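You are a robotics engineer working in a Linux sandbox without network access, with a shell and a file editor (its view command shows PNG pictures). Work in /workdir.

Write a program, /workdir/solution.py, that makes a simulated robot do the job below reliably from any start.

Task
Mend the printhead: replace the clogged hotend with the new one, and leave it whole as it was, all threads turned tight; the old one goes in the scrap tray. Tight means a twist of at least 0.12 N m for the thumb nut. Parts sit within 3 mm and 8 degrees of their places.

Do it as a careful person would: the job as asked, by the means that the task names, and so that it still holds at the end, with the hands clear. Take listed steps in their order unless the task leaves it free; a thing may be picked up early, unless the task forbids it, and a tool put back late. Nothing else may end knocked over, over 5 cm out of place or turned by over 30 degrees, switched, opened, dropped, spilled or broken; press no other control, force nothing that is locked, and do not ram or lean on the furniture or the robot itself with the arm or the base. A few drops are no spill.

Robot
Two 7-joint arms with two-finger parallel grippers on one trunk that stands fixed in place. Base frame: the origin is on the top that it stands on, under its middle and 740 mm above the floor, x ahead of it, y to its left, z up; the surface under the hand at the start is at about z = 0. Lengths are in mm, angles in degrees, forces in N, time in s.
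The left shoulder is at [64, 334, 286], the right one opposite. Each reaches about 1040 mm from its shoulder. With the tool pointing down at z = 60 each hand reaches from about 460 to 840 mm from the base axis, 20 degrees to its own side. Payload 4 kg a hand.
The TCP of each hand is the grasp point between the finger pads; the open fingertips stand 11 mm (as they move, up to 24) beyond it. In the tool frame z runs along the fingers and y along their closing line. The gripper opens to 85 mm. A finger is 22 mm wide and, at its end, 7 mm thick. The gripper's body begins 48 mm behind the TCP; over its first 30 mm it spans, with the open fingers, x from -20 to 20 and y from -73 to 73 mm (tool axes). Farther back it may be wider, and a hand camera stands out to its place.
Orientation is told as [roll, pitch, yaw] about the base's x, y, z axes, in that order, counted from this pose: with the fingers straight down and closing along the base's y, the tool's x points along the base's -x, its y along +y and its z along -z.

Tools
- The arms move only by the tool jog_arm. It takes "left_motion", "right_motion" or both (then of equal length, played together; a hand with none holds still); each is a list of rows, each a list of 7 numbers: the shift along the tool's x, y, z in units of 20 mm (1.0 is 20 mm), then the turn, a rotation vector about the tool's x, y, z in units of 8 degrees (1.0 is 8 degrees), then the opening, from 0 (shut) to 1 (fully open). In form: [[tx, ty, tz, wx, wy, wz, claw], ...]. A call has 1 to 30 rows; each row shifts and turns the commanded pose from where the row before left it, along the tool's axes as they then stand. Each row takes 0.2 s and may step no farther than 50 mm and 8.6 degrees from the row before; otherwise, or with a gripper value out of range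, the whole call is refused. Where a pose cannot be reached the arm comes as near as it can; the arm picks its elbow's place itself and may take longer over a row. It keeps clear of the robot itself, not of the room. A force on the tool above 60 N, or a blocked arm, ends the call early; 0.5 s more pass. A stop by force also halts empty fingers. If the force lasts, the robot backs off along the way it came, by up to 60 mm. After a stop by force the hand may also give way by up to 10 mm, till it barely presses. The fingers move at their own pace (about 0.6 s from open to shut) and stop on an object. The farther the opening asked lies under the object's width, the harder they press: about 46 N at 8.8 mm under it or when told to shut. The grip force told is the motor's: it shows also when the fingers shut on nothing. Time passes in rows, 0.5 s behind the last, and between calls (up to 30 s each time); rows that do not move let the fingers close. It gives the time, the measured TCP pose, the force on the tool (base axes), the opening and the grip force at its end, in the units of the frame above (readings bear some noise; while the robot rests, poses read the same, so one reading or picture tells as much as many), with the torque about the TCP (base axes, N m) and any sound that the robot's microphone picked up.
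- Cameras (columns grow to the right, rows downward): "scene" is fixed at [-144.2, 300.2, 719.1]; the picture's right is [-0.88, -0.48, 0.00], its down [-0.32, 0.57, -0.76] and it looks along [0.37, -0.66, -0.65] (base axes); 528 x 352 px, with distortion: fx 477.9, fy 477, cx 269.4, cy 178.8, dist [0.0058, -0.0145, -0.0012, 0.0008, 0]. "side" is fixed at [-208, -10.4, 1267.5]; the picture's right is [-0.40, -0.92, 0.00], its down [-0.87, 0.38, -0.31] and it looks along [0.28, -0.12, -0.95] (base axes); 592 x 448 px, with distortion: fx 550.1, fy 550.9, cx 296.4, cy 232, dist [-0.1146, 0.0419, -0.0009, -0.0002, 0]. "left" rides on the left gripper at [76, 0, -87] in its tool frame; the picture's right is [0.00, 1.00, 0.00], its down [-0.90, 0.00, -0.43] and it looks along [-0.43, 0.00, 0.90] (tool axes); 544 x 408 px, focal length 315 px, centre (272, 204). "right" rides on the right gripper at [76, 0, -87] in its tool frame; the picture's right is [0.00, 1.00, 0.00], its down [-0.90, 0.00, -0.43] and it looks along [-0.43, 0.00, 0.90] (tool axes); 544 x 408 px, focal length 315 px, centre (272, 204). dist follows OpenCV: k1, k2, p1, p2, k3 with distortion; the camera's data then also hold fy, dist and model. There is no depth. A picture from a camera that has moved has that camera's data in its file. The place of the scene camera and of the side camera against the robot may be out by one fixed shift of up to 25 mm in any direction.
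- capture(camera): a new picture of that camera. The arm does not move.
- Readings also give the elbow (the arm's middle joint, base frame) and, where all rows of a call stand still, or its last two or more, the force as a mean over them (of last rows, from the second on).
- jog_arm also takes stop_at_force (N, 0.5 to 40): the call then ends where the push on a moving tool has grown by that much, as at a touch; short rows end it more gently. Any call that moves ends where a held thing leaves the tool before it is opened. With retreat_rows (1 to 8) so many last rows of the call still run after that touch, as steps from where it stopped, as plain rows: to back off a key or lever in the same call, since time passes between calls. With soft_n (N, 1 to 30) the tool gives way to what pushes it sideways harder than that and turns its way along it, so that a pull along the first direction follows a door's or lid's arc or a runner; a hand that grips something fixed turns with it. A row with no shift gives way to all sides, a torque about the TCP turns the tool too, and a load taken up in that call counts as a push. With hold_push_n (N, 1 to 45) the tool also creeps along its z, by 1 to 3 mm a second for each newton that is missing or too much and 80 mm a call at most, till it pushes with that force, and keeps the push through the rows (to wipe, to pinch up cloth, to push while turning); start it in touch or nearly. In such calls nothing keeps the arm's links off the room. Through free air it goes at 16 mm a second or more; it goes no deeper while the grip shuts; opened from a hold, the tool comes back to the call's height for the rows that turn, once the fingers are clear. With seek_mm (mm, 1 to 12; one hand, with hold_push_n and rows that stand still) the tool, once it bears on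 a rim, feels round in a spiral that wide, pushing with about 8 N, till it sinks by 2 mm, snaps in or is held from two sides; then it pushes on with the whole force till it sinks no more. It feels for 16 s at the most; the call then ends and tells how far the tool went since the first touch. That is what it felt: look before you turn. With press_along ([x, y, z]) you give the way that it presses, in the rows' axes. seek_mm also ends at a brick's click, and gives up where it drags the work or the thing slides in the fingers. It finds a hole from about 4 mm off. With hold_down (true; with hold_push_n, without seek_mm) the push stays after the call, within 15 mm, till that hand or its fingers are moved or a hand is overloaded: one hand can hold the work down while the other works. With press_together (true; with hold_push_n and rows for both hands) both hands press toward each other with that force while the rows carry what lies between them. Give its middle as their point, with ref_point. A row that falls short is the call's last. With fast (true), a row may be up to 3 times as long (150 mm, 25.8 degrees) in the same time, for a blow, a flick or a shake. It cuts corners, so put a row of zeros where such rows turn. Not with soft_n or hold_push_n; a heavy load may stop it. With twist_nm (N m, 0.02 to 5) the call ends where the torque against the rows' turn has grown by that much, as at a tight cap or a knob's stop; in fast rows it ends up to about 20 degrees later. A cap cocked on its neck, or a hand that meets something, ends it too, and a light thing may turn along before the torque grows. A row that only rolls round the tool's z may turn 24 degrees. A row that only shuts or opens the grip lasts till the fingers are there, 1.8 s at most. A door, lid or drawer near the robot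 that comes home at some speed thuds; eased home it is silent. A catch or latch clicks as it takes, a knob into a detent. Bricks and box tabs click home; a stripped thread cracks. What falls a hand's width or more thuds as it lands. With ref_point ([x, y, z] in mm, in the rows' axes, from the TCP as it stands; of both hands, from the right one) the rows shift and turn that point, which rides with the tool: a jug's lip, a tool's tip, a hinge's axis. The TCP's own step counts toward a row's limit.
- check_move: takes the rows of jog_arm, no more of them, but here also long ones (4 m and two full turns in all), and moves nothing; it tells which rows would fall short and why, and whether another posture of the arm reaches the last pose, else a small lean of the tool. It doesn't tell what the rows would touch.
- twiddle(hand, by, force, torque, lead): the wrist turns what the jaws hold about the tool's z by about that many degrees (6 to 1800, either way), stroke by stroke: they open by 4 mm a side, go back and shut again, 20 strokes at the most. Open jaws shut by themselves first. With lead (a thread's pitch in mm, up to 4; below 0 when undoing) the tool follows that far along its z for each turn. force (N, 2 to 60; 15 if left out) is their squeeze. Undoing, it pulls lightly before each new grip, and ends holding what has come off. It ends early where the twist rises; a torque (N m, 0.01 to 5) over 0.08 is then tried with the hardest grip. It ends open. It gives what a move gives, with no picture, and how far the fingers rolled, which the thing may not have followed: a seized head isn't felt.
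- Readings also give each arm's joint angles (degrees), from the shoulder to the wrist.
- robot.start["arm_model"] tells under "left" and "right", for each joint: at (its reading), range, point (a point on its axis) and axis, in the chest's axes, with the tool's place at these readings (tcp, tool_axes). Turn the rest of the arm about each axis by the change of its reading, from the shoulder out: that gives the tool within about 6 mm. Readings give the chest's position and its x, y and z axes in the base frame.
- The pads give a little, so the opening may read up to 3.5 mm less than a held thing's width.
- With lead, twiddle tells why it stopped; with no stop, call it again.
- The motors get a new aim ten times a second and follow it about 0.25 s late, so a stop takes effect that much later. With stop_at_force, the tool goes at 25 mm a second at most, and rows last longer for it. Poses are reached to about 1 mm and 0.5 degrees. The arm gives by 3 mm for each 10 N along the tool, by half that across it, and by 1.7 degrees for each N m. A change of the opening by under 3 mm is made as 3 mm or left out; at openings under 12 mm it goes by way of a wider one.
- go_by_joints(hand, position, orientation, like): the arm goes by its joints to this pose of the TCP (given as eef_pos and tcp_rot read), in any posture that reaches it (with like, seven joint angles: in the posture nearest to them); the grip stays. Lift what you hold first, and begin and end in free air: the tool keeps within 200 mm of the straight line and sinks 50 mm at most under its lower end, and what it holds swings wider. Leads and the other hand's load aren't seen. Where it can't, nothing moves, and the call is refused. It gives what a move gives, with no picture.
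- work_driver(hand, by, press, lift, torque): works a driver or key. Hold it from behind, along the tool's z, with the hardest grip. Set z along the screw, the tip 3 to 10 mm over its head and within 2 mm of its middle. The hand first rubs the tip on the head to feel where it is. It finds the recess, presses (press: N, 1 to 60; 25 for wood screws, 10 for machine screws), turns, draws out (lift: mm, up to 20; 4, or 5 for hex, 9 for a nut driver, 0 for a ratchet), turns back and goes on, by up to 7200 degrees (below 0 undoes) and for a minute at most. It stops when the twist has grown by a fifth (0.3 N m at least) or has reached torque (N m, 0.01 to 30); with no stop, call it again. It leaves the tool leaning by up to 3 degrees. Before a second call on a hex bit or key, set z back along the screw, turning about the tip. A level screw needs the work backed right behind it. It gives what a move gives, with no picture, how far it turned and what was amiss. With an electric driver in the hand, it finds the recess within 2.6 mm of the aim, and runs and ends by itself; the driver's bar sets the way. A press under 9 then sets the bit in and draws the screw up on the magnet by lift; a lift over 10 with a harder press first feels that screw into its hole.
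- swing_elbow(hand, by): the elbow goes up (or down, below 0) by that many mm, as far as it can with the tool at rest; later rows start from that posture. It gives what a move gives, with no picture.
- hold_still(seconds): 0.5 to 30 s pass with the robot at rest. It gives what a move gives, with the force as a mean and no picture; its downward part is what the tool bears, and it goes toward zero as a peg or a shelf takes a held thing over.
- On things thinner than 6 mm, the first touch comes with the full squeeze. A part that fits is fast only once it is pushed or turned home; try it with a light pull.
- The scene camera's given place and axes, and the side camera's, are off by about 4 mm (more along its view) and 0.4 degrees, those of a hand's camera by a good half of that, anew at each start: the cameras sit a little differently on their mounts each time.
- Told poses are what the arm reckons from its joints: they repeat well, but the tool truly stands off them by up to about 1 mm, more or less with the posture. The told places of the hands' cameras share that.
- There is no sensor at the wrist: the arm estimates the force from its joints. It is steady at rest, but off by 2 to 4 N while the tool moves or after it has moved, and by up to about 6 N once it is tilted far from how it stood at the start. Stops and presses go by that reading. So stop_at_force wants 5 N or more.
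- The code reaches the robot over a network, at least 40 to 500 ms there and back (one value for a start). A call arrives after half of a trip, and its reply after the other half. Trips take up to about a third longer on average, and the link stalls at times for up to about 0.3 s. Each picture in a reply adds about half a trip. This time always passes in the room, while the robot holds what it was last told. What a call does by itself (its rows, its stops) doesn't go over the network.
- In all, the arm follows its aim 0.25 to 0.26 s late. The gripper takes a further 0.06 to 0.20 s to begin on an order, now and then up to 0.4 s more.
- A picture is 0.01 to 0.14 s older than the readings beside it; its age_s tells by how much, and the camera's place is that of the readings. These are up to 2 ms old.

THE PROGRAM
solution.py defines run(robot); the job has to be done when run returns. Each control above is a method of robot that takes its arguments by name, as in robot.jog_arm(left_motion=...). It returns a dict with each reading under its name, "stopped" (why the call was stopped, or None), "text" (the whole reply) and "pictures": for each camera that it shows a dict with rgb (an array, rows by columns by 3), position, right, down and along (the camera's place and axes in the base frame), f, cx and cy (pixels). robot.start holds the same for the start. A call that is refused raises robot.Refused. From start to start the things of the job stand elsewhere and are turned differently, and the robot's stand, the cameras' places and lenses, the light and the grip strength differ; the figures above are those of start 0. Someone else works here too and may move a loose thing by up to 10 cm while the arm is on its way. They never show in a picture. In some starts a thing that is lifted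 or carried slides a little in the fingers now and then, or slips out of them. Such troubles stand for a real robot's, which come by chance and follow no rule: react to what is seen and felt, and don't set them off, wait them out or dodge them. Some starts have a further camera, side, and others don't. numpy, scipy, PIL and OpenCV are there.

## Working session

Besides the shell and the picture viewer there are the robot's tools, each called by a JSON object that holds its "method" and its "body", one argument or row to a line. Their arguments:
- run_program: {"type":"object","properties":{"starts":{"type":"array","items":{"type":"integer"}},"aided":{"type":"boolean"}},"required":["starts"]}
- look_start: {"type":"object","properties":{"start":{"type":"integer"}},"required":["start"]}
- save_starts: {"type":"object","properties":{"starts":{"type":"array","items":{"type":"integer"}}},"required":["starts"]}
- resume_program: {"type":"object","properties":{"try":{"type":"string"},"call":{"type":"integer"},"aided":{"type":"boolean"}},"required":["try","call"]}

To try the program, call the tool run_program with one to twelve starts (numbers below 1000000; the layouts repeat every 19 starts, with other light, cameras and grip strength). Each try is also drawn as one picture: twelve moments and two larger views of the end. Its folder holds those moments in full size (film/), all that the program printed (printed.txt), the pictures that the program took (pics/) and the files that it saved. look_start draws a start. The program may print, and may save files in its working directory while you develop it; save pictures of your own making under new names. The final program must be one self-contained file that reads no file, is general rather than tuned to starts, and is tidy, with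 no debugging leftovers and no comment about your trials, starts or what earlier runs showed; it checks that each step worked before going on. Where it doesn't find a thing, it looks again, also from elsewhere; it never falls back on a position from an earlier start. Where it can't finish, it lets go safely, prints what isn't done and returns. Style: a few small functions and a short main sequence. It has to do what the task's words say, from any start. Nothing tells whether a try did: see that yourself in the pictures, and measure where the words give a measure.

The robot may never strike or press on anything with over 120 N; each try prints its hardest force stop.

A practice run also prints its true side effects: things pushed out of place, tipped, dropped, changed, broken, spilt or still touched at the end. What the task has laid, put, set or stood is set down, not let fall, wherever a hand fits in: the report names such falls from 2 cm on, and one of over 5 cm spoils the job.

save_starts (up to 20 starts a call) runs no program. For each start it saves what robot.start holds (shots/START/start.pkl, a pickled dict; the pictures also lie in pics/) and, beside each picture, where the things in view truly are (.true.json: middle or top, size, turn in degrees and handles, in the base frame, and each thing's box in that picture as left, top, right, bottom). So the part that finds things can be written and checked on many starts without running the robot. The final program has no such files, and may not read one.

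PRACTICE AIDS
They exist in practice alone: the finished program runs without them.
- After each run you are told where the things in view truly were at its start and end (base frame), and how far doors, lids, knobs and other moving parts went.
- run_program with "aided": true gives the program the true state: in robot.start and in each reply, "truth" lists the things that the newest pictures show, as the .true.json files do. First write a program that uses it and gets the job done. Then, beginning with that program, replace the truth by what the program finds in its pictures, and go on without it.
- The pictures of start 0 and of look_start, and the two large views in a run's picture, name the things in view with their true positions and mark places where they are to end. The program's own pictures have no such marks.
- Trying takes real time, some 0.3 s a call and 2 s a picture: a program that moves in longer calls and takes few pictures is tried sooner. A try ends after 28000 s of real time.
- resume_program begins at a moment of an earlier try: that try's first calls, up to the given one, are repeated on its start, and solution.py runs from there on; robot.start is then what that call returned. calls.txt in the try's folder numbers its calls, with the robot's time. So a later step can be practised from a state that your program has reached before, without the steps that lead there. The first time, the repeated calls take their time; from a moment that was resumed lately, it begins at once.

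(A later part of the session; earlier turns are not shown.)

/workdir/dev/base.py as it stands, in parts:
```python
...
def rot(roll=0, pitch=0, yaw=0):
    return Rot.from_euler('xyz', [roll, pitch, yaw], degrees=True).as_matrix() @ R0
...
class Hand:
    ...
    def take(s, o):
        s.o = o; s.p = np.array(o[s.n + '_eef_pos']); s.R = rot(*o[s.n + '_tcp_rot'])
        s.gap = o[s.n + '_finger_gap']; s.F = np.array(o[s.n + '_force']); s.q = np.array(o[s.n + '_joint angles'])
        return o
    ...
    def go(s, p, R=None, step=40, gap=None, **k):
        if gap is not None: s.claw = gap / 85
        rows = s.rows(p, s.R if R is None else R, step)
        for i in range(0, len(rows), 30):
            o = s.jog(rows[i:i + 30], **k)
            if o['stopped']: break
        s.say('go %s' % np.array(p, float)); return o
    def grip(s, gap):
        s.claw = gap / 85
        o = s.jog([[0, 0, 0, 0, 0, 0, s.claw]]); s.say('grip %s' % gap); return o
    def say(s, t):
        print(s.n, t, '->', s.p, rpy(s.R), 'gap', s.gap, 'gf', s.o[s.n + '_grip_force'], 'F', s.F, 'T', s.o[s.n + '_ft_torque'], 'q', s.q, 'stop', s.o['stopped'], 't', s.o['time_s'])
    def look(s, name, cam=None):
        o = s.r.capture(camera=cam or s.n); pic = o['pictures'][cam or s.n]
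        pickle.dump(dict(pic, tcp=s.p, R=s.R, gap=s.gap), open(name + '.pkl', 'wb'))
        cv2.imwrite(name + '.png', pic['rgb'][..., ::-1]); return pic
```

{"method": "run_program", "body": {
  "starts": [0],
  "aided": true
}}

```text
start 0: the program ran to its end; ended at 141 s after 56 calls; force stops 0; side effects: none; picture: runs/003_start0/film.png
truly, at the start (base frame, mm): new hotend middle [70.0, -163.0, 7.0], turned -57.0 degrees; fan cover middle [170.0, -100.0, 61.0], turned -90.0 degrees; thumb nut middle [170.0, -66.0, 72.0], turned -90.0 degrees; thumb nut middle [170.0, -134.0, 72.0], turned -90.0 degrees; clogged hotend middle [158.0, -100.0, 43.0], turned -90.0 degrees; scrap top [190.0, -301.0, 4.0], turned -68.0 degrees; leaflet middle [416.0, -192.0, 133.0], turned -98.0 degrees; scrap tray middle [190.0, -301.0, 11.0], turned -68.0 degrees; parts rest middle [169.0, 47.0, 6.0], turned -108.0 degrees
truly, at the end (base frame, mm): new hotend middle [70.0, -163.0, 7.0], turned -57.0 degrees; hotend clamp middle [170.0, -100.0, 53.0], turned -89.0 degrees; fan cover middle [170.0, -100.0, 61.0], turned -89.0 degrees; thumb nut middle [170.0, -66.0, 74.0], turned -150.0 degrees; thumb nut middle [170.0, -134.0, 72.0], turned -90.0 degrees; clogged hotend middle [158.0, -101.0, 43.0], turned -89.0 degrees; scrap top [190.0, -301.0, 4.0], turned -68.0 degrees; parts rest middle [169.0, 47.0, 6.0], turned -108.0 degrees; scrap tray middle [190.0, -301.0, 11.0], turned -68.0 degrees; leaflet middle [416.0, -192.0, 133.0], turned -98.0 degrees; tape measure middle [520.0, 200.0, 33.0], turned 82.0 degrees
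135.1] gap 0.0 gf 33.7 F [ 0.2  1.6 -0.5] T [-0.29, -0.07, 0.16] q [ 36.4  31.5  -0.8 140.1   3.2   8.6   4.5] stop stopped in row 8 (left hand): the force on the tool changed by as much as was asked; the commanded pose now lies on the row's line, as far along as the tool got t 66.0
['time_s: 66.0', 'left_eef_pos: [270.0, 170.1, 23.9]']
left still -> [270.  170.   23.9] [  0.   -0.3 135.1] gap 0.0 gf 33.8 F [ 0.2  1.5 -0.7] T [-0.29, -0.08, 0.15] q [ 36.4  31.6  -0.8 140.1   3.2   8.6   4.5] stop None t 67.4
left go [270. 170.  50.] -> [270.3 170.1  50. ] [  0.   -0.2 135.2] gap 0.0 gf 33.5 F [-0.1  1.3 -0.3] T [-0.23, -0.2, 0.12] q [ 35.8  26.2  -1.6 139.1   3.   14.9   4.7] stop None t 68.5
left grip 40 -> [270.4 170.1  49.9] [  0.   -0.3 135.2] gap 40.0 gf 0.0 F [-0.3  1.6 -0.2] T [-0.26, -0.25, 0.13] q [ 35.7  26.2  -1.7 139.    3.   15.    4.8] stop None t 70.0
left go [170. -66. 150.] -> [167.9 -65.6 150.6] [  0.2   0.4 179.7] gap 40.0 gf 0.0 F [-1.4  1.7 -0.7] T [-0.3, -0.45, -0.01] q [ 84.   24.4  12.5 107.6  -6.5  48.3 -68. ] stop None t 72.5
left go [170. -66.  93.] -> [170.  -65.8  92.5] [  0.1   0.4 179.7] gap 40.0 gf 0.1 F [-1.5  0.9 -0.8] T [-0.41, -0.3, 0.0] q [ 82.3  30.6  10.9 111.2  -8.4  38.7 -66.1] stop None t 74.4
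left go [170. -66.  93.] -> [170.  -65.8  93. ] [  0.2   0.4 179.7] gap 40.0 gf 0.2 F [-1.4  1.1 -1.1] T [-0.45, -0.29, 0.0] q [ 82.3  30.5  10.9 111.3  -8.3  38.6 -66. ] stop None t 75.5
time_s: 139.8
left_eef_pos: [169.8, -66.1, 95.5]
left_tcp_rot: [0.6, -0.2, -60.8]
left_force: [-1.5, 2.4, -2.7]
left_mean force: [-1.56, 2.46, -2.55]
left_ft_torque: [-0.49, -0.35, -0.01]
left_finger_gap: 27.5
left_grip_force: 0.2
left_joint angles: [102.4, 34.5, 39.7, 111.7, -30.1, 44.5, -164.7]
left_elbow: [15.0, 92.2, 630.0]
right_eef_pos: [399.4, -441.5, 290.4]
right_tcp_rot: [0.0, 0.0, 0.0]
right_force: [-0.2, 0.2, 0.0]
right_mean force: [-0.17, 0.2, 0.0]
right_ft_torque: [0.01, -0.03, 0.01]
right_finger_gap: 85.3
right_grip_force: 0.1
right_joint angles: [44.6, 22.5, 86.7, 102.5, -23.1, 77.1, -132.8]
right_elbow: [186.9, -221.0, 671.9]
chest position: [0.0, 0.1, 286.0]
chest axes: [[1.0, 0.0, 0.0], [0.0, 1.0, 0.0], [0.0, 0.0, 1.0]]
fingers rolled: -661.0
strokes: 6
[{'name': 'thumb nut', 'centre': [170.0, -66.0, 74.0], 'size': [18.0, 18.0, 11.0], 'yaw': -150.0, 'tilt': 0, 'foot_top_z': [68.0, 79.0]}, {'name': 'thumb nut', 'centre': [170.0, -134.0, 72.0], 'size': [18.0, 18.0, 11.0], 'yaw': -90.0, 'tilt': 0, 'foot_top_z': [67.0, 78.0]}]
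```

```bash
cd /workdir/runs/003_start0; head -48 printed.txt | cut -c1-190; tail -5 calls.txt; python3 -c "
import cv2,numpy as np
im=[cv2.imread(x+'.png') for x in ['gap46','gap18','gap0','n1','n2','n3']]
cv2.imwrite('/workdir/v/a.png',np.vstack([np.hstack(im[:3]),np.hstack(im[3:])]))
"
```

```text
left go [250. 150. 330.] -> [249.8 150.8 330.3] [  0.2   0.2 135.3] gap 85.3 gf 0.1 F [-0.5  0.1 -1. ] T [0.03, -0.2, 0.05] q [ 35.9  -6.4  -6.  108.1  -0.9  78.1   2.9] stop None t 4.1
left go [270. 170.  50.] -> [269.8 171.1  50.2] [  0.2   0.1 135.1] gap 85.3 gf 0.0 F [-1.9 -0.8 -0.6] T [-0.04, -0.45, 0.16] q [ 35.4  26.   -1.6 139.5   2.   14.5   6.1] stop None t 6.8
left zero -> [269.9 171.   50.5] [  0.2   0.1 135.1] gap 85.3 gf 0.0 F [-1.9 -0.7 -0.4] T [-0.05, -0.45, 0.16] q [ 35.5  26.   -1.5 139.5   2.   14.5   6. ] stop None t 7.8
left zero -> [269.8 171.   50.4] [  0.2   0.1 135.1] gap 85.3 gf 0.0 F [-2.  -0.6 -0.5] T [-0.05, -0.46, 0.16] q [ 35.5  26.   -1.5 139.5   2.   14.5   6. ] stop None t 9.0
left step -> [270.8 170.8  50.5] [  0.2   0.1 135.1] gap 85.3 gf 0.0 F [-2.6  0.1 -1.5] T [-0.18, -0.5, 0.16] q [ 35.4  26.   -1.6 139.3   2.1  14.6   6.1] stop None t 10.0
left step -> [270.6 170.7  50.6] [  0.2   0.1 135.1] gap 85.3 gf 0.0 F [-2.3  0.  -1.7] T [-0.17, -0.47, 0.16] q [ 35.4  26.   -1.6 139.3   2.   14.6   6.1] stop None t 11.1
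left step -> [271.1 169.5  50.7] [  0.2   0.1 135.1] gap 85.3 gf 0.1 F [-1.7 -0.5 -1.7] T [-0.07, -0.36, 0.16] q [ 35.5  26.   -1.6 139.2   2.   14.7   6. ] stop None t 12.2
left step -> [271.1 169.5  50.6] [  0.2   0.1 135.1] gap 85.3 gf 0.0 F [-1.6 -0.5 -1.8] T [-0.08, -0.34, 0.17] q [ 35.5  26.1  -1.6 139.2   2.   14.7   6. ] stop None t 13.2
left step -> [271.1 169.5  50.6] [  0.2   0.1 135.1] gap 85.3 gf 0.0 F [-1.5 -0.6 -1.7] T [-0.07, -0.34, 0.17] q [ 35.5  26.1  -1.6 139.2   2.   14.7   6. ] stop None t 14.3
left step -> [270.4 170.7  50.3] [  0.2   0.1 135.1] gap 85.3 gf 0.0 F [-1.6  0.6 -1.7] T [-0.22, -0.37, 0.18] q [ 35.4  26.   -1.6 139.4   2.1  14.6   6.1] stop None t 15.4
left step -> [270.4 170.6  50.4] [  0.2   0.1 135.1] gap 85.3 gf 0.0 F [-1.6  0.7 -1.5] T [-0.25, -0.37, 0.17] q [ 35.4  26.   -1.6 139.3   2.1  14.6   6.1] stop None t 16.5
left step -> [270.4 170.6  50.4] [  0.2   0.1 135.1] gap 85.3 gf 0.0 F [-1.7  0.5 -1.5] T [-0.21, -0.38, 0.17] q [ 35.4  26.   -1.6 139.4   2.1  14.6   6.1] stop None t 17.6
left grip 85 -> [270.4 170.6  50.4] [  0.2   0.1 135.1] gap 85.3 gf 0.0 F [-1.7  0.5 -1.6] T [-0.23, -0.38, 0.17] q [ 35.4  26.   -1.6 139.3   2.1  14.6   6.1] stop None t 18.7
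left go [270. 170.  32.] -> [269.7 170.7  32.3] [  0.2   0.  135.1] gap 85.3 gf 0.0 F [ 0.2 -0.5 -1.7] T [0.04, -0.12, 0.25] q [ 35.9  29.8  -1.1 140.2   2.3  10.    5.8] stop None t 20.3
left go [270. 170.   5.] -> [270.1 170.4  11.1] [  0.1   0.1 135.1] gap 85.3 gf 0.3 F [0.3 0.4 0.4] T [-0.02, -0.26, 0.23] q [ 36.4  34.3  -0.5 140.8   2.4   4.8   5.6] stop stopped in row 1
['time_s: 24.7', 'left_eef_pos: [270.1, 170.4, 11.1]']
left still -> [270.1 170.4  11.1] [  0.1   0.1 135.1] gap 85.3 gf 0.4 F [0.3 0.7 0.3] T [-0.04, -0.24, 0.24] q [ 36.4  34.3  -0.6 140.9   2.4   4.8   5.7] stop None t 26.0
left go [270. 170.  50.] -> [269.9 170.   49.3] [  0.1   0.1 135.1] gap 85.3 gf 0.1 F [0.3 1.2 0.4] T [-0.25, -0.09, 0.14] q [ 35.6  26.2  -1.6 139.4   2.2  14.3   5.7] stop None t 27.2
left grip 60 -> [270.1 169.9  49.5] [  0.2   0.1 135.1] gap 60.5 gf 0.0 F [1.2 1.5 0.7] T [-0.29, 0.02, 0.11] q [ 35.5  26.2  -1.6 139.4   2.2  14.3   5.8] stop None t 28.7
left go [270. 170.  32.] -> [269.3 170.1  32.3] [  0.2   0.  135.1] gap 60.5 gf 0.1 F [ 0.   1.1 -0.5] T [-0.15, -0.15, 0.17] q [ 35.9  29.7  -1.2 140.2   2.4  10.    5.6] stop None t 30.4
left go [270. 170.   5.] -> [270.3 169.8  19. ] [  0.1   0.1 135.1] gap 60.5 gf 0.5 F [-0.2 -0.1  0.5] T [-0.02, -0.33, 0.12] q [ 36.3  32.6  -0.8 140.6   2.5   6.8   5.4] stop stopped in ro
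['time_s: 33.7', 'left_eef_pos: [270.3, 169.8, 19.0]']
left still -> [270.3 169.9  19. ] [  0.1   0.1 135.1] gap 60.5 gf 0.1 F [0.  0.  0.2] T [-0.04, -0.31, 0.1] q [ 36.3  32.6  -0.8 140.6   2.6   6.7   5.4] stop None t 35.1
left go [270. 170.  50.] -> [270.2 170.1  50.1] [  0.1   0.2 135.2] gap 60.5 gf 0.1 F [ 1.   0.7 -1. ] T [-0.11, -0.01, 0.11] q [ 35.5  26.1  -1.7 139.5   2.3  14.2   5.6] stop None t 36.2
left grip 46 -> [269.6 170.6  49.7] [  0.2   0.1 135.1] gap 46.4 gf 0.1 F [ 0.6  1.1 -0.6] T [-0.15, -0.07, 0.15] q [ 35.4  26.1  -1.7 139.6   2.4  14.2   5.6] stop None t 37.5
left go [270. 170.  32.] -> [269.3 169.1  31.6] [  0.2   0.  135.1] gap 46.4 gf 0.1 F [ 0.9  2.4 -0.2] T [-0.32, -0.12, 0.07] q [ 36.2  29.9  -1.2 140.1   2.5   9.9   5.2] stop None t 39.4
left go [270. 170.   5.] -> [270.5 169.6  21.7] [  0.1   0.1 135.1] gap 46.4 gf 0.1 F [0.4 0.3 0.6] T [-0.15, -0.18, 0.1] q [ 36.2  32.   -0.9 140.4   2.7   7.4   5.3] stop stopped in row 9 
['time_s: 42.0', 'left_eef_pos: [270.5, 169.6, 21.7]']
left still -> [270.4 169.7  21.7] [  0.1   0.1 135.1] gap 46.4 gf 0.2 F [0.5 0.5 0.2] T [-0.18, -0.19, 0.1] q [ 36.1  32.   -0.9 140.5   2.7   7.4   5.3] stop None t 43.4
left go [270. 170.  50.] -> [270.  170.3  50. ] [  0.1   0.2 135.1] gap 46.4 gf 0.0 F [-0.7  0.7 -0.3] T [-0.17, -0.21, 0.04] q [ 35.4  26.   -1.7 139.5   2.5  14.2   5.4] stop None t 44.5
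left grip 30 -> [270.  170.1  49.6] [  0.1   0.2 135.1] gap 30.5 gf 0.0 F [-0.8  0.6 -0.2] T [-0.17, -0.22, 0.05] q [ 35.4  26.1  -1.8 139.5   2.5  14.3   5.5] stop None t 46.0
left go [270. 170.  32.] -> [269.9 170.1  31.9] [  0.2   0.1 135.1] gap 30.5 gf 0.0 F [-0.8 -0.2 -1.5] T [-0.04, -0.4, 0.08] q [ 35.8  29.8  -1.3 140.2   2.8   9.9   5.2] stop None t 47.7
left go [270. 170.   5.] -> [270.  170.4  23.6] [  0.1   0.2 135.1] gap 30.5 gf 0.1 F [0.9 0.5 0.4] T [-0.15, -0.18, 0.11] q [ 36.   31.6  -1.  140.5   2.9   7.7   5.2] stop stopped in row 8
['time_s: 50.2', 'left_eef_pos: [270.0, 170.4, 23.6]']
left still -> [270.  170.4  23.6] [  0.1   0.2 135.1] gap 30.5 gf 0.0 F [0.9 0.3 0.3] T [-0.11, -0.19, 0.1] q [ 36.   31.6  -1.  140.6   2.9   7.7   5.2] stop None t 51.6
left go [270. 170.  50.] -> [270.8 169.6  50.6] [  0.1   0.3 135.1] gap 30.5 gf 0.1 F [-1.   0.3 -1.3] T [-0.26, -0.51, 0.0] q [ 35.4  26.   -1.8 139.4   2.6  14.4   5.3] stop None t 52.7
left grip 18 -> [270.3 169.9  50.1] [  0.   -0.3 135.1] gap 18.4 gf 0.1 F [-0.2  0.8 -0.7] T [-0.25, -0.37, 0.04] q [ 35.9  26.2  -1.5 139.    2.7  15.2   5. ] stop None t 54.0
left go [270. 170.  32.] -> [270.  169.1  31.9] [  0.   -0.3 135.1] gap 18.4 gf 0.0 F [-1.6  1.6 -0.7] T [-0.37, -0.36, 0.05] q [ 36.4  29.9  -1.  139.8   2.9  10.6   4.7] stop None t 55.6
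left go [270. 170.   5.] -> [270.2 169.2  24.1] [  0.   -0.3 135.1] gap 18.4 gf 0.0 F [-1.7  2.8  0.6] T [-0.46, -0.35, 0.05] q [ 36.6  31.5  -0.8 140.    3.    8.7   4.6] stop stopped in ro
['time_s: 57.9', 'left_eef_pos: [270.2, 169.2, 24.1]']
left still -> [270.2 169.2  24.1] [  0.   -0.3 135.1] gap 18.4 gf 0.1 F [-1.7  2.6  0.3] T [-0.44, -0.35, 0.05] q [ 36.6  31.5  -0.8 140.    3.    8.8   4.6] stop None t 59.3
left go [270. 170.  50.] -> [269.9 170.4  50.1] [  0.   -0.2 135.2] gap 18.4 gf 0.0 F [-0.4  0.2 -2. ] T [-0.14, -0.21, 0.03] q [ 35.8  26.1  -1.6 139.2   2.9  14.9   4.8] stop None t 60.4
left grip 0 -> [269.7 170.4  49.9] [  0.   -0.3 135.1] gap 0.0 gf 33.0 F [ 0.1  1.1 -1.4] T [-0.24, -0.16, 0.03] q [ 35.8  26.2  -1.6 139.1   2.9  15.    4.9] stop None t 61.8
left go [270. 170.  32.] -> [270.1 170.   32. ] [  0.   -0.3 135.1] gap 0.0 gf 33.7 F [-1.6  1.  -0.9] T [-0.28, -0.39, 0.09] q [ 36.2  29.9  -1.1 139.8   3.1  10.7   4.7] stop None t 63.5
left go [270. 170.   5.] -> [270.  170.1  23.9] [  0.   -0.3 135.1] gap 0.0 gf 33.7 F [ 0.2  1.6 -0.5] T [-0.29, -0.07, 0.16] q [ 36.4  31.5  -0.8 140.1   3.2   8.6   4.5] stop stopped in ro
['time_s: 66.0', 'left_eef_pos: [270.0, 170.1, 23.9]']
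left still -> [270.  170.   23.9] [  0.   -0.3 135.1] gap 0.0 gf 33.8 F [ 0.2  1.5 -0.7] T [-0.29, -0.08, 0.15] q [ 36.4  31.6  -0.8 140.1   3.2   8.6   4.5] stop None t 67.4
left go [270. 170.  50.] -> [270.3 170.1  50. ] [  0.   -0.2 135.2] gap 0.0 gf 33.5 F [-0.1  1.3 -0.3] T [-0.23, -0.2, 0.12] q [ 35.8  26.2  -1.6 139.1   3.   14.9   4.7] stop None t 68.5
52 74.4 s jog_arm
53 75.5 s jog_arm
54 75.9 s capture
55 139.8 s twiddle
56 140.2 s capture
```

View /workdir/v/a.png

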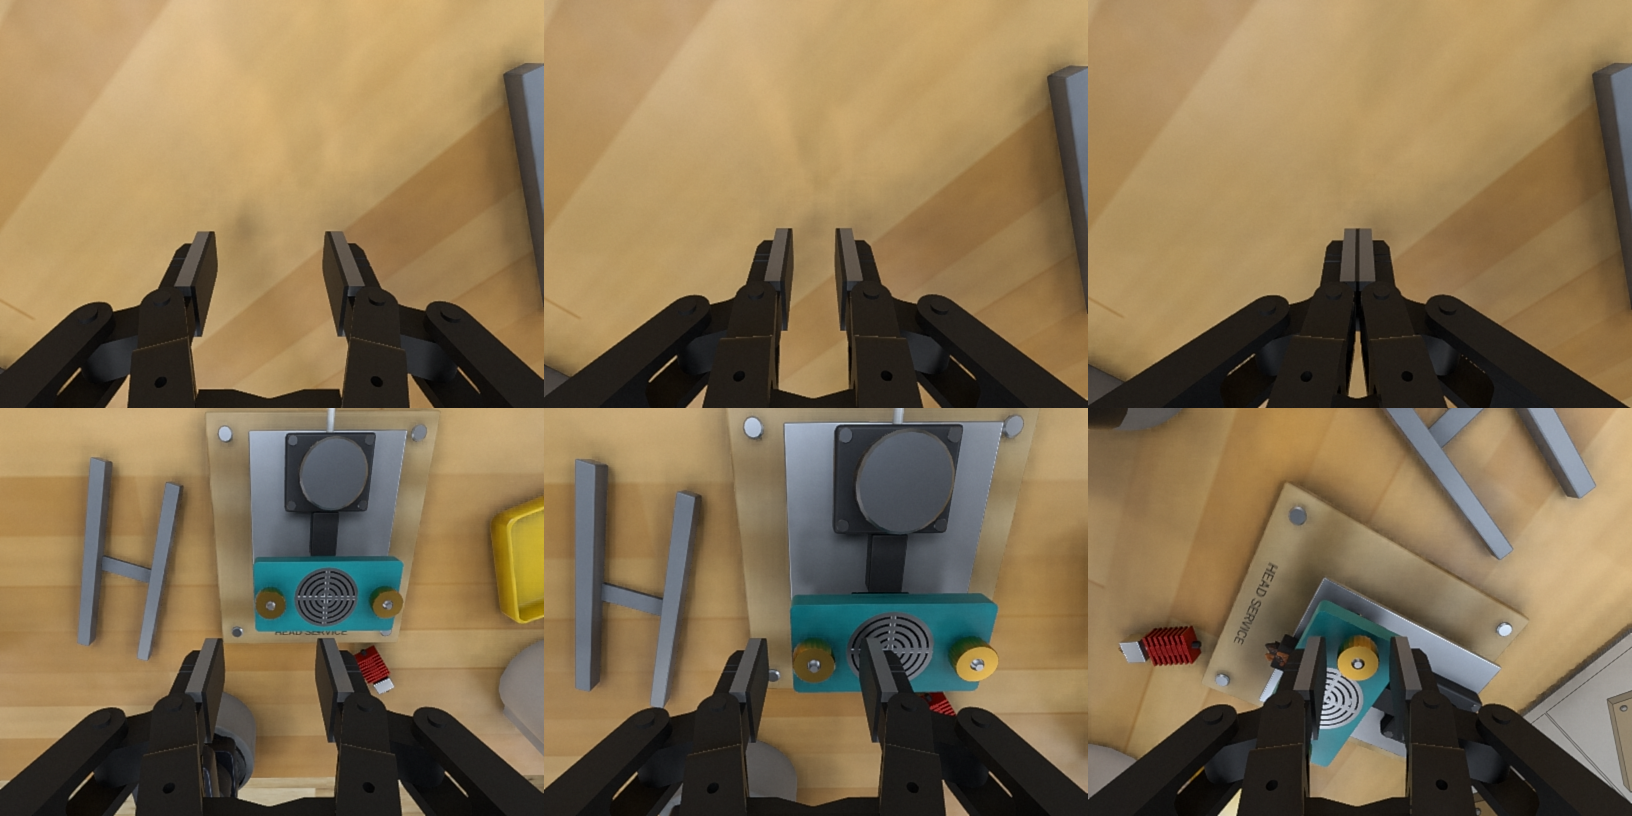

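```bash
cd /workdir; cat >> dev/base.py <<'EOF'
def truth(o, key):
    return [(t['name'], t.get('centre'), t['yaw'], t.get('tilt')) for t in o.get('truth', []) if key in t['name']]
def extra(o):
    return {k: v for k, v in o.items() if not k.startswith(('left_', 'right_', 'chest')) and k not in ('text', 'pictures', 'truth')}
EOF
cat > dev/e3.py <<'EOF'
def run(robot):
    L = Hand(robot, 'left')
    for y, px in ((-66, 270), (-134, 300)):
        if y == -134:
            L.go([170,y,150], rot(0,0,135), gap=30); L.go([170,y,93]); L.go([170,y,93])
        else:
            L.go(L.p, rot(0,0,135))
        for i in range(4):
            o = L.take(robot.twiddle(hand='left', by=-1800, lead=-0.9)); L.say('tw'); print(extra(o), truth(o, 'nut'))
            if L.gap < 22: break
        L.claw = 0.1
        L.look('off%d' % -y)
        L.go(L.p + [0,0,30]); L.look('up%d' % -y)
        L.go([px,100,130], rot(0,0,135)); L.go([px,100,35]); L.go([px,100,15], step=1.5, stop_at_force=6)
        L.grip(35); L.go([px,100,100]); L.look('nutdown%d' % -y)
    L.go([170,-100,130], rot(0,0,90), gap=62); L.look('c1')
    L.go([170,-100,78]); L.go([170,-100,78]); L.look('c2'); L.grip(35); L.look('c3')
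    L.go([170,-100,120], step=5); L.look('c4')
    L.go([169,47,120]); L.look('c5'); L.go([169,47,40]); L.go([169,47,20], step=1.5, stop_at_force=6); L.grip(62); L.go([169,47,120]); L.look('c6')
    L.go([170,-100,130], gap=46); L.look('d1')
    L.go([170,-100,74]); L.go([170,-100,74]); L.look('d2'); L.grip(20); L.look('d3')
    L.go([170,-100,120], step=5); L.look('d4')
    L.go([180,100,120]); L.go([180,100,45]); L.go([180,100,20], step=1.5, stop_at_force=6); L.grip(46); L.go([180,100,100]); L.look('d5')
    L.go([170,-100,120]); L.go([170,-100,120], rot(0,0,180)); L.look('h1')
    L.go([168,-100,62], gap=36); L.go([168,-100,62]); L.look('h2'); L.grip(10); L.look('h3')
    L.go([168,-100,100], step=5); L.look('h4')
    L.go([190,-301,120]); L.go([190,-301,45]); L.go([190,-301,20], step=1.5, stop_at_force=6); L.grip(36);  L.go([190,-301,120]); L.look('h5')
    L.go([168,-100,120]); L.go([168,-100,70]); L.look('p1'); L.go([168,-100,120]); L.go([168,-100,120], rot(0,0,90)); L.look('p2'); L.go([168,-100,120], rot(0,0,0)); L.look('p3')
    L.go([168,-70,120], rot(-25,0,90)); L.look('p4')
EOF
cat dev/base.py dev/e3.py > solution.py
```

```text
(no output)
```

{"method": "resume_program", "body": {
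  "try": "003_start0",
  "call": 54,
  "aided": true
}}

```text
start 0: the program ran to its end; ended at 653 s after 90 calls; force stops 0; side effects: none; picture: runs/004_start0/film.png
truly, at the start (base frame, mm): new hotend middle [70.0, -163.0, 7.0], turned -57.0 degrees; fan cover middle [170.0, -100.0, 61.0], turned -90.0 degrees; thumb nut middle [170.0, -66.0, 72.0], turned -90.0 degrees; thumb nut middle [170.0, -134.0, 72.0], turned -90.0 degrees; clogged hotend middle [158.0, -100.0, 43.0], turned -90.0 degrees; scrap top [190.0, -301.0, 4.0], turned -68.0 degrees; leaflet middle [416.0, -192.0, 133.0], turned -98.0 degrees; scrap tray middle [190.0, -301.0, 11.0], turned -68.0 degrees; parts rest middle [169.0, 47.0, 6.0], turned -108.0 degrees
truly, at the end (base frame, mm): new hotend middle [70.0, -163.0, 7.0], turned -57.0 degrees; hotend clamp middle [181.0, 106.0, 19.0], turned -90.0 degrees; fan cover middle [168.0, 45.0, 18.0], turned -90.0 degrees; thumb nut middle [271.0, 100.0, 6.0], turned -90.0 degrees; thumb nut middle [300.0, 100.0, 6.0], turned -90.0 degrees; clogged hotend middle [176.0, -163.0, 23.0], turned 167.0 degrees; scrap top [190.0, -301.0, 4.0], turned -68.0 degrees; parts rest middle [169.0, 47.0, 6.0], turned -108.0 degrees; scrap tray middle [190.0, -301.0, 11.0], turned -68.0 degrees; leaflet middle [416.0, -192.0, 133.0], turned -98.0 degrees
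 38.1 -66.2] stop None t 597.6
left go [ 168. -100.  100.] -> [166.5 -99.9  93. ] [  0.1   0.  179.9] gap 21.9 gf 45.9 F [ 0.5  0.2 -1.8] T [-0.06, -0.04, -0.09] q [ 83.7  33.7  11.4 104.9  -9.4  42.3 -67.2] stop None t 600.7
left go [ 190. -301.  120.] -> [ 178.9 -136.1  107.7] [-12.7  -0.9 179.1] gap 21.9 gf 45.8 F [2.2 8.2 0.6] T [-0.81, 0.17, 0.08] q [  44.3   71.4  -82.1   79.8   62.9   96.3 -121.2] stop stopped in row 5 (left hand): the arm was blocked; the commanded pose is now the measured one t 606.5
left go [ 190. -301.   45.] -> [ 179.2 -164.9   97. ] [-14.7  -1.4 178.9] gap 21.9 gf 45.3 F [-0.3  1.1 -1.7] T [-0.07, -0.08, 0.01] q [  49.    73.3  -79.3   70.6   62.8   98.4 -116.3] stop None t 607.6
left go [ 190. -301.   20.] -> [ 179.7 -168.2   94.6] [-14.8  -1.2 179. ] gap 21.9 gf 46.2 F [ 0.5  2.3 -0.9] T [-0.43, 0.07, 0.05] q [  50.2   86.2 -101.9   69.8   81.5  114.7 -122. ] stop None t 633.1
left grip 36 -> [ 179.7 -168.2   94.6] [-14.8  -1.2 179. ] gap 35.6 gf 0.0 F [ 0.5  2.2 -0.5] T [-0.41, 0.08, 0.04] q [  50.2   86.2 -101.9   69.8   81.5  114.6 -122. ] stop None t 634.4
left go [ 190. -301.  120.] -> [ 179.7 -168.2   94.5] [-14.8  -1.2 179. ] gap 35.6 gf 0.2 F [ 0.5  2.3 -0.4] T [-0.42, 0.07, 0.04] q [  50.2   86.2 -101.9   69.8   81.5  114.6 -122. ] stop None t 635.6
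left go [ 168. -100.  120.] -> [ 168.3 -100.5  120.4] [-14.5  -1.  179. ] gap 35.6 gf 0.0 F [ 1.  -0.9  0.7] T [0.05, 0.01, 0.1] q [  42.4   77.7  -95.    85.6   67.9  106.5 -130.1] stop None t 637.5
left go [ 168. -100.   70.] -> [167.5 -98.7  76.2] [-14.3  -1.  179. ] gap 34.3 gf 0.2 F [ 0.5  5.5 16.2] T [-0.42, -0.16, 0.0] q [  41.8   76.3  -85.5   88.4   66.5   96.7 -128.2] stop None t 638.8
left go [ 168. -100.  120.] -> [ 167.8 -101.2  114. ] [-14.7  -1.2 179. ] gap 35.6 gf 0.1 F [ 0.3 -0.4 -0.5] T [-0.08, -0.11, -0.06] q [  42.2   73.3  -87.6   85.6   63.5  100.2 -126.9] stop None t 640.6
left go [ 168. -100.  120.] -> [169.  -99.9 119.5] [-0.1 -0.2 90. ] gap 35.6 gf 0.1 F [ 0.2 -0.3 -1. ] T [0.03, -0.2, 0.07] q [  35.3   77.8 -100.5  101.1   75.8   97.8  -48.5] stop None t 643.9
left go [ 168. -100.  120.] -> [ 166.9 -100.1  119.7] [-0.2  0.   0.2] gap 35.6 gf 0.0 F [-0.9 -0.7 -1.5] T [-0.09, -0.27, -0.02] q [  35.1   77.3 -100.1  101.5   75.6   96.9   41.2] stop None t 647.8
left go [168. -70. 120.] -> [168.5 -69.9 120.7] [-25.    0.4  90. ] gap 35.6 gf 0.0 F [ 0.7  1.3 -1.1] T [-0.45, -0.13, 0.11] q [ 48.7  62.5 -81.8 111.5  77.2  95.9 -65.8] stop None t 651.8
```

```bash
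cd /workdir/runs/004_start0; head -52 printed.txt | sed -e 's/; the commanded pose now.*got//; s/the force on the tool changed by as much as was asked/force/; s/^left //; s/ T \[[^]]*\]//; s/  */ /g' | cut -c1-260; python3 -c "
import cv2,numpy as np
im=[cv2.imread(x+'.png') for x in ['up66','c3','c4','d1','d3','d4','h1','h3','h4']]
cv2.imwrite('/workdir/v/a.png',np.vstack([np.hstack(im[:3]),np.hstack(im[3:6]),np.hstack(im[6:])]))
"
```

```text
go [170.1 -65.7 93. ] -> [170.4 -65.3 93.5] [ 0.4 -0.2 134.9] gap 40.0 gf 0.1 F [-1.8 -0.8 -0.5] q [ 72.1 30.6 -2.5 110.7 1.4 38.7 -30.3] stop None t 78.1
tw -> [170.1 -66.2 95.4] [ 0.2 -0.3 -54.7] gap 26.5 gf 0.0 F [-1.6 0.3 -1.8] q [ 102.6 34.7 40.6 111.8 -31.5 44.8 -169.3] stop None t 143.0
{'stopped': None, 'time_s': 143.0, 'fingers rolled': -711.0, 'strokes': 6} [('thumb nut', [170.0, -66.0, 74.0], -100.0, 0), ('thumb nut', [170.0, -134.0, 72.0], -90.0, 0)]
tw -> [169.6 -65.9 97.2] [ 0.3 -0.2 -55. ] gap 26.5 gf 0.1 F [-1.1 -0.9 -0.5] q [ 101.3 33.9 38.5 111.7 -29.4 44.4 -171. ] stop None t 209.5
{'stopped': None, 'time_s': 209.5, 'fingers rolled': -720.0, 'strokes': 5} [('thumb nut', [170.0, -66.0, 76.0], -100.0, 0), ('thumb nut', [170.0, -134.0, 72.0], -90.0, 0)]
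tw -> [169.8 -65.9 99. ] [ 0.3 0. -55.1] gap 26.5 gf 0.1 F [-1.4 0.7 0.4] q [ 101.2 33.8 38.4 111.3 -28.9 44.9 -171.3] stop None t 276.3
{'stopped': None, 'time_s': 276.3, 'fingers rolled': -720.0, 'strokes': 5} [('thumb nut', [170.0, -66.0, 77.0], -101.0, 0), ('thumb nut', [170.0, -134.0, 72.0], -90.0, 0)]
tw -> [170.4 -66.6 104.3] [ 0.1 0.2 -55. ] gap 17.3 gf 46.2 F [-1.4 0.3 -0.8] q [ 104.8 35. 44.4 110.8 -32.7 47.8 -167.6] stop it has come off its thread and is still held t 295.0
{'stopped': 'it has come off its thread and is still held', 'time_s': 295.0, 'fingers rolled': -180.0, 'strokes': 2} [('thumb nut', [170.0, -66.0, 82.0], 79.0, 1), ('thumb nut', [170.0, -134.0, 72.0], -90.0, 0)]
go [170.4 -66.6 134.3] -> [170. -66.1 134.7] [ 0.1 0.2 -55. ] gap 17.3 gf 45.9 F [ 0.4 -0.3 0.5] q [ 110.5 34. 53.4 109.1 -33.5 54.2 -166.2] stop None t 296.8
go [270. 100. 130.] -> [270.2 100.2 130.5] [ -0.1 -0.1 135.1] gap 17.3 gf 45.7 F [-0.1 1. -1.7] q [ 57. 16.6 11.9 126.1 -5.3 37.9 3.5] stop None t 302.8
go [270. 100. 35.] -> [270.7 99.7 35.4] [ -0.1 0. 135.1] gap 17.3 gf 46.1 F [ 0.1 1. -0.8] q [ 52.1 31.3 6.3 131.6 -10.5 17.6 8.2] stop None t 304.3
go [270. 100. 15.] -> [270.1 100.6 26.6] [ -0.1 -0.1 135.1] gap 17.3 gf 45.4 F [ 0.6 -0.3 0.1] q [ 51.5 32.8 5.6 132. -10.8 15.7 8.5] stop stopped in row 8 (left hand): force t 306.8
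grip 35 -> [270.1 100.6 26.6] [ -0.1 -0.1 135.1] gap 35.6 gf 0.1 F [ 0.6 -0.3 -0.1] q [ 51.6 32.8 5.6 131.9 -10.8 15.7 8.5] stop None t 308.1
go [270. 100. 100.] -> [269.6 99.7 100. ] [ -0.1 0.1 135.1] gap 35.6 gf 0.1 F [ 0.7 -1.6 -0.6] q [ 55.5 20.7 10.1 128.5 -6.8 31.1 4.7] stop None t 309.4
go [ 170. -134. 150.] -> [ 170. -134.4 150. ] [ -0.2 -0.1 135. ] gap 30.5 gf 0.1 F [ 0.7 1.8 -0.4] q [ 82.8 32. 9.4 93.9 -5.9 54.8 -26.4] stop None t 312.4
go [ 170. -134. 93.] -> [ 169.3 -134.6 93.5] [ -0.1 -0.1 135.1] gap 30.5 gf 0.0 F [-0.1 0.4 -0.2] q [ 82. 36.9 8.2 97.5 -6.8 46.2 -25.8] stop None t 313.7
go [ 170. -134. 93.] -> [ 170.2 -133.7 92.5] [ -0.1 -0.1 135.1] gap 30.5 gf 0.1 F [-0.6 0.6 -1.3] q [ 81.9 36.9 8.2 97.7 -6.8 45.9 -25.6] stop None t 314.7
tw -> [ 170.2 -133.9 94.1] [ -0.5 -0.6 -75.1] gap 26.5 gf 0.1 F [-0.4 1.8 -0.9] q [ 99.8 40.2 37.1 99.2 -31.1 50.5 -153.9] stop None t 379.1
{'stopped': None, 'time_s': 379.1, 'fingers rolled': -691.0, 'strokes': 6} [('thumb nut', [271.0, 100.0, 6.0], -90.0, 0), ('thumb nut', [170.0, -134.0, 74.0], -120.0, 0)]
tw -> [ 169.6 -133.6 96.7] [ 0.2 -0.7 -65.2] gap 26.5 gf 0.1 F [-0.8 1. -0.6] q [ 99.9 39.7 36.3 99.2 -29.2 50.2 -165.8] stop None t 446.0
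{'stopped': None, 'time_s': 446.0, 'fingers rolled': -730.0, 'strokes': 5} [('thumb nut', [271.0, 100.0, 6.0], -90.0, 0), ('thumb nut', [170.0, -134.0, 76.0], -110.0, 0)]
tw -> [ 169.6 -133.6 99. ] [ 0.6 0.1 -65.3] gap 26.5 gf 0.1 F [-1.3 0.4 0.2] q [ 101. 40.4 38. 98.2 -29.6 52.1 -165.6] stop None t 512.8
{'stopped': None, 'time_s': 512.8, 'fingers rolled': -720.0, 'strokes': 5} [('thumb nut', [271.0, 100.0, 6.0], -90.0, 0), ('thumb nut', [170.0, -134.0, 77.0], -111.0, 0)]
tw -> [ 170.1 -133.6 103.8] [ 0.4 0.2 -65.4] gap 17.3 gf 45.7 F [-0.9 0.3 -1.3] q [ 102.2 40.6 40.6 97.8 -31.2 53.7 -164. ] stop it has come off its thread and is still held t 531.8
{'stopped': 'it has come off its thread and is still held', 'time_s': 531.8, 'fingers rolled': -180.0, 'strokes': 2} [('thumb nut', [271.0, 100.0, 6.0], -90.0, 0), ('thumb nut', [171.0, -134.0, 83.0], 69.0, 1)]
go [ 170.1 -133.6 133.8] -> [ 170.3 -133.6 134.6] [ 0.4 0.2 -65.4] gap 17.3 gf 46.4 F [-1.9 -1. -1.6] q [ 103.3 38. 42.3 96. -28.8 57.8 -165.8] stop None t 533.6
go [300. 100. 130.] -> [299.2 100.2 129.3] [ -0.1 -0.1 135.3] gap 17.3 gf 45.8 F [ 0.2 0.7 -1.4] q [ 45.3 18.8 2.1 122.5 -0.9 38.9 2.1] stop None t 539.3
go [300. 100. 35.] -> [299.5 100.4 35.6] [ 0. -0.1 135.4] gap 17.3 gf 46.1 F [-0.3 -0.8 0. ] q [ 45.2 32.5 2.2 127.8 -3.4 19.9 4.4] stop None t 540.8
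go [300. 100. 15.] -> [300.1 100. 26.9] [ 0. -0.1 135.4] gap 17.3 gf 45.5 F [-0.8 -0.6 -2.1] q [ 45.1 33.9 2. 127.9 -3.4 18.4 4.5] stop stopped in row 9 (left hand): force t 543.5
grip 35 -> [300.1 100. 26.9] [ 0. -0.1 135.4] gap 35.6 gf 0.1 F [-0.6 -0.4 -2.5] q [ 45.1 33.9 2. 127.9 -3.4 18.4 4.5] stop None t 544.8
go [300. 100. 100.] -> [299.6 100.4 100.8] [ 0. 0. 135.4] gap 35.6 gf 0.0 F [-0.1 -1.7 -0.8] q [ 45.9 22.5 3. 124.7 -2.1 32.8 3.3] stop None t 546.1
go [ 170. -100. 130.] -> [168.5 -99.9 129.5] [-0.2 -0.1 89.6] gap 62.4 gf 0.0 F [ 0.1 1.8 -1. ] q [ 68.3 30.7 -10.8 101.9 7.7 48.2 7.6] stop None t 549.2
go [ 170. -100. 78.] -> [170.5 -99.6 78. ] [-0.2 0. 89.7] gap 62.4 gf 0.0 F [1.1 1.4 0.8] q [ 68.8 35.9 -9.8 104.8 9.2 40.1 6.4] stop None t 551.2
go [ 170. -100. 78.] -> [ 169.4 -100.2 78. ] [-0.2 0. 89.7] gap 62.4 gf 0.1 F [1.5 1.1 0.2] q [ 69. 35.9 -9.8 104.8 9.2 40.1 6.2] stop None t 552.3
grip 35 -> [ 169.5 -100.2 78. ] [-0.2 0. 89.7] gap 45.9 gf 43.4 F [1.3 1.1 0.3] q [ 69. 35.9 -9.8 104.8 9.2 40. 6.2] stop None t 554.4
go [ 170. -100. 120.] -> [ 171. -100.5 120.6] [-0.2 0. 89.7] gap 45.9 gf 43.1 F [-1. 0.3 -0.8] q [ 68.7 31.5 -9.8 102.3 7.3 46.7 8.1] stop None t 557.6
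go [169. 47. 120.] -> [168.6 47.2 119.7] [-0.2 0.1 89.8] gap 45.9 gf 42.9 F [-2.4 1.1 -1.2] q [ 59.3 17.7 -11.8 128. 6.5 34.7 14.4] stop None t 560.0
go [169. 47. 40.] -> [168. 48. 39.5] [-0.2 0. 89.7] gap 45.9 gf 43.3 F [ 0.3 0.7 -0.1] q [ 63.8 30.4 -6.7 132.9 12.1 17.2 9.1] stop None t 562.0
go [169. 47. 20.] -> [169.1 46.3 35.2] [-0.2 0.1 89.8] gap 45.9 gf 42.9 F [0.8 0. 0.3] q [ 64.1 31.3 -6.3 132.8 12.3 16.3 8.9] stop stopped in row 7 (left hand): force t 564.2
grip 62 -> [169.2 46.2 35.2] [-0.2 0.1 89.7] gap 61.6 gf 0.1 F [ 0.8 -0.2 -0.4] q [ 64.1 31.3 -6.3 132.8 12.4 16.3 8.9] stop None t 565.5
go [169. 47. 120.] -> [168.7 47.4 120.8] [-0.3 0.2 89.8] gap 62.1 gf 0.0 F [-0.4 1.6 -1.7] q [ 58.2 17.6 -13.1 128. 7.2 34.8 13.6] stop None t 567.0
go [ 170. -100. 130.] -> [ 170. -100.7 128.1] [-0.2 -0.1 89.7] gap 45.6 gf 0.1 F [-0.4 2.6 0.2] q [ 66.9 31.1 -12.7 101.7 9.1 48.2 6.4] stop None t 569.4
go [ 170. -100. 74.] -> [170.6 -99.5 74.2] [-0.2 0.1 89.8] gap 45.6 gf 0.0 F [-0.5 0. 0.8] q [ 67.7 36.4 -11.5 105. 10.9 39.5 4.8] stop None t 571.3
go [ 170. -100. 74.] -> [169.6 -99.6 74.6] [-0.2 0.1 89.7] gap 45.6 gf 0.0 F [-0.4 1. 0.9] q [ 67.9 36.3 -11.4 105.1 10.9 39.5 4.7] stop None t 572.3
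grip 20 -> [ 170. -100.4 74.7] [-0.2 0.1 89.8] gap 30.0 gf 43.0 F [-0.2 0.4 0.2] q [ 67.8 36.4 -11.5 104.9 10.9 39.6 4.7] stop None t 574.4
go [ 170. -100. 120.] -> [169.9 -99.8 119.5] [-0.2 0.1 89.8] gap 30.0 gf 43.3 F [-0.2 0.3 -1.5] q [ 66.7 31.8 -12.9 102.6 9.6 46.5 5.9] stop None t 577.8
go [180. 100. 120.] -> [179.4 100. 119.6] [ 0. 0. 89.7] gap 30.0 gf 43.1 F [-0.6 -0.9 -0.9] q [ 49. 13.6 -15.6 134.9 6.9 32.1 20.2] stop None t 580.5
go [180. 100. 45.] -> [180.9 100.1 46.9] [ 0.1 0.1 89.8] gap 30.0 gf 43.8 F [-0.4 0.7 7. ] q [ 56.4 26.9 -6.9 140.1 12.7 13.6 15.2] stop None t 581.9
go [180. 100. 20.] -> [180.8 100.5 46.9] [ 0.3 0.2 89.8] gap 30.0 gf 43.6 F [-0.8 1.4 2. ] q [ 55.8 26.8 -7.3 140.1 12.7 13.5 15.5] stop stopped in row 3 (left hand): force t 583.5
grip 46 -> [181.3 99.4 46.8] [-0.2 0. 89.8] gap 46.4 gf 0.1 F [-0.8 0.4 -0.5] q [ 57.2 26.8 -6.4 140. 13. 13.6 14.7] stop None t 585.0
go [180. 100. 100.] -> [179.3 100.3 100.3] [-0.3 0.1 89.7] gap 46.4 gf 0.1 F [-0.4 -1. -0.2] q [ 51.9 16.7 -12.8 136.8 8.5 27. 18.5] stop None t 586.2
```

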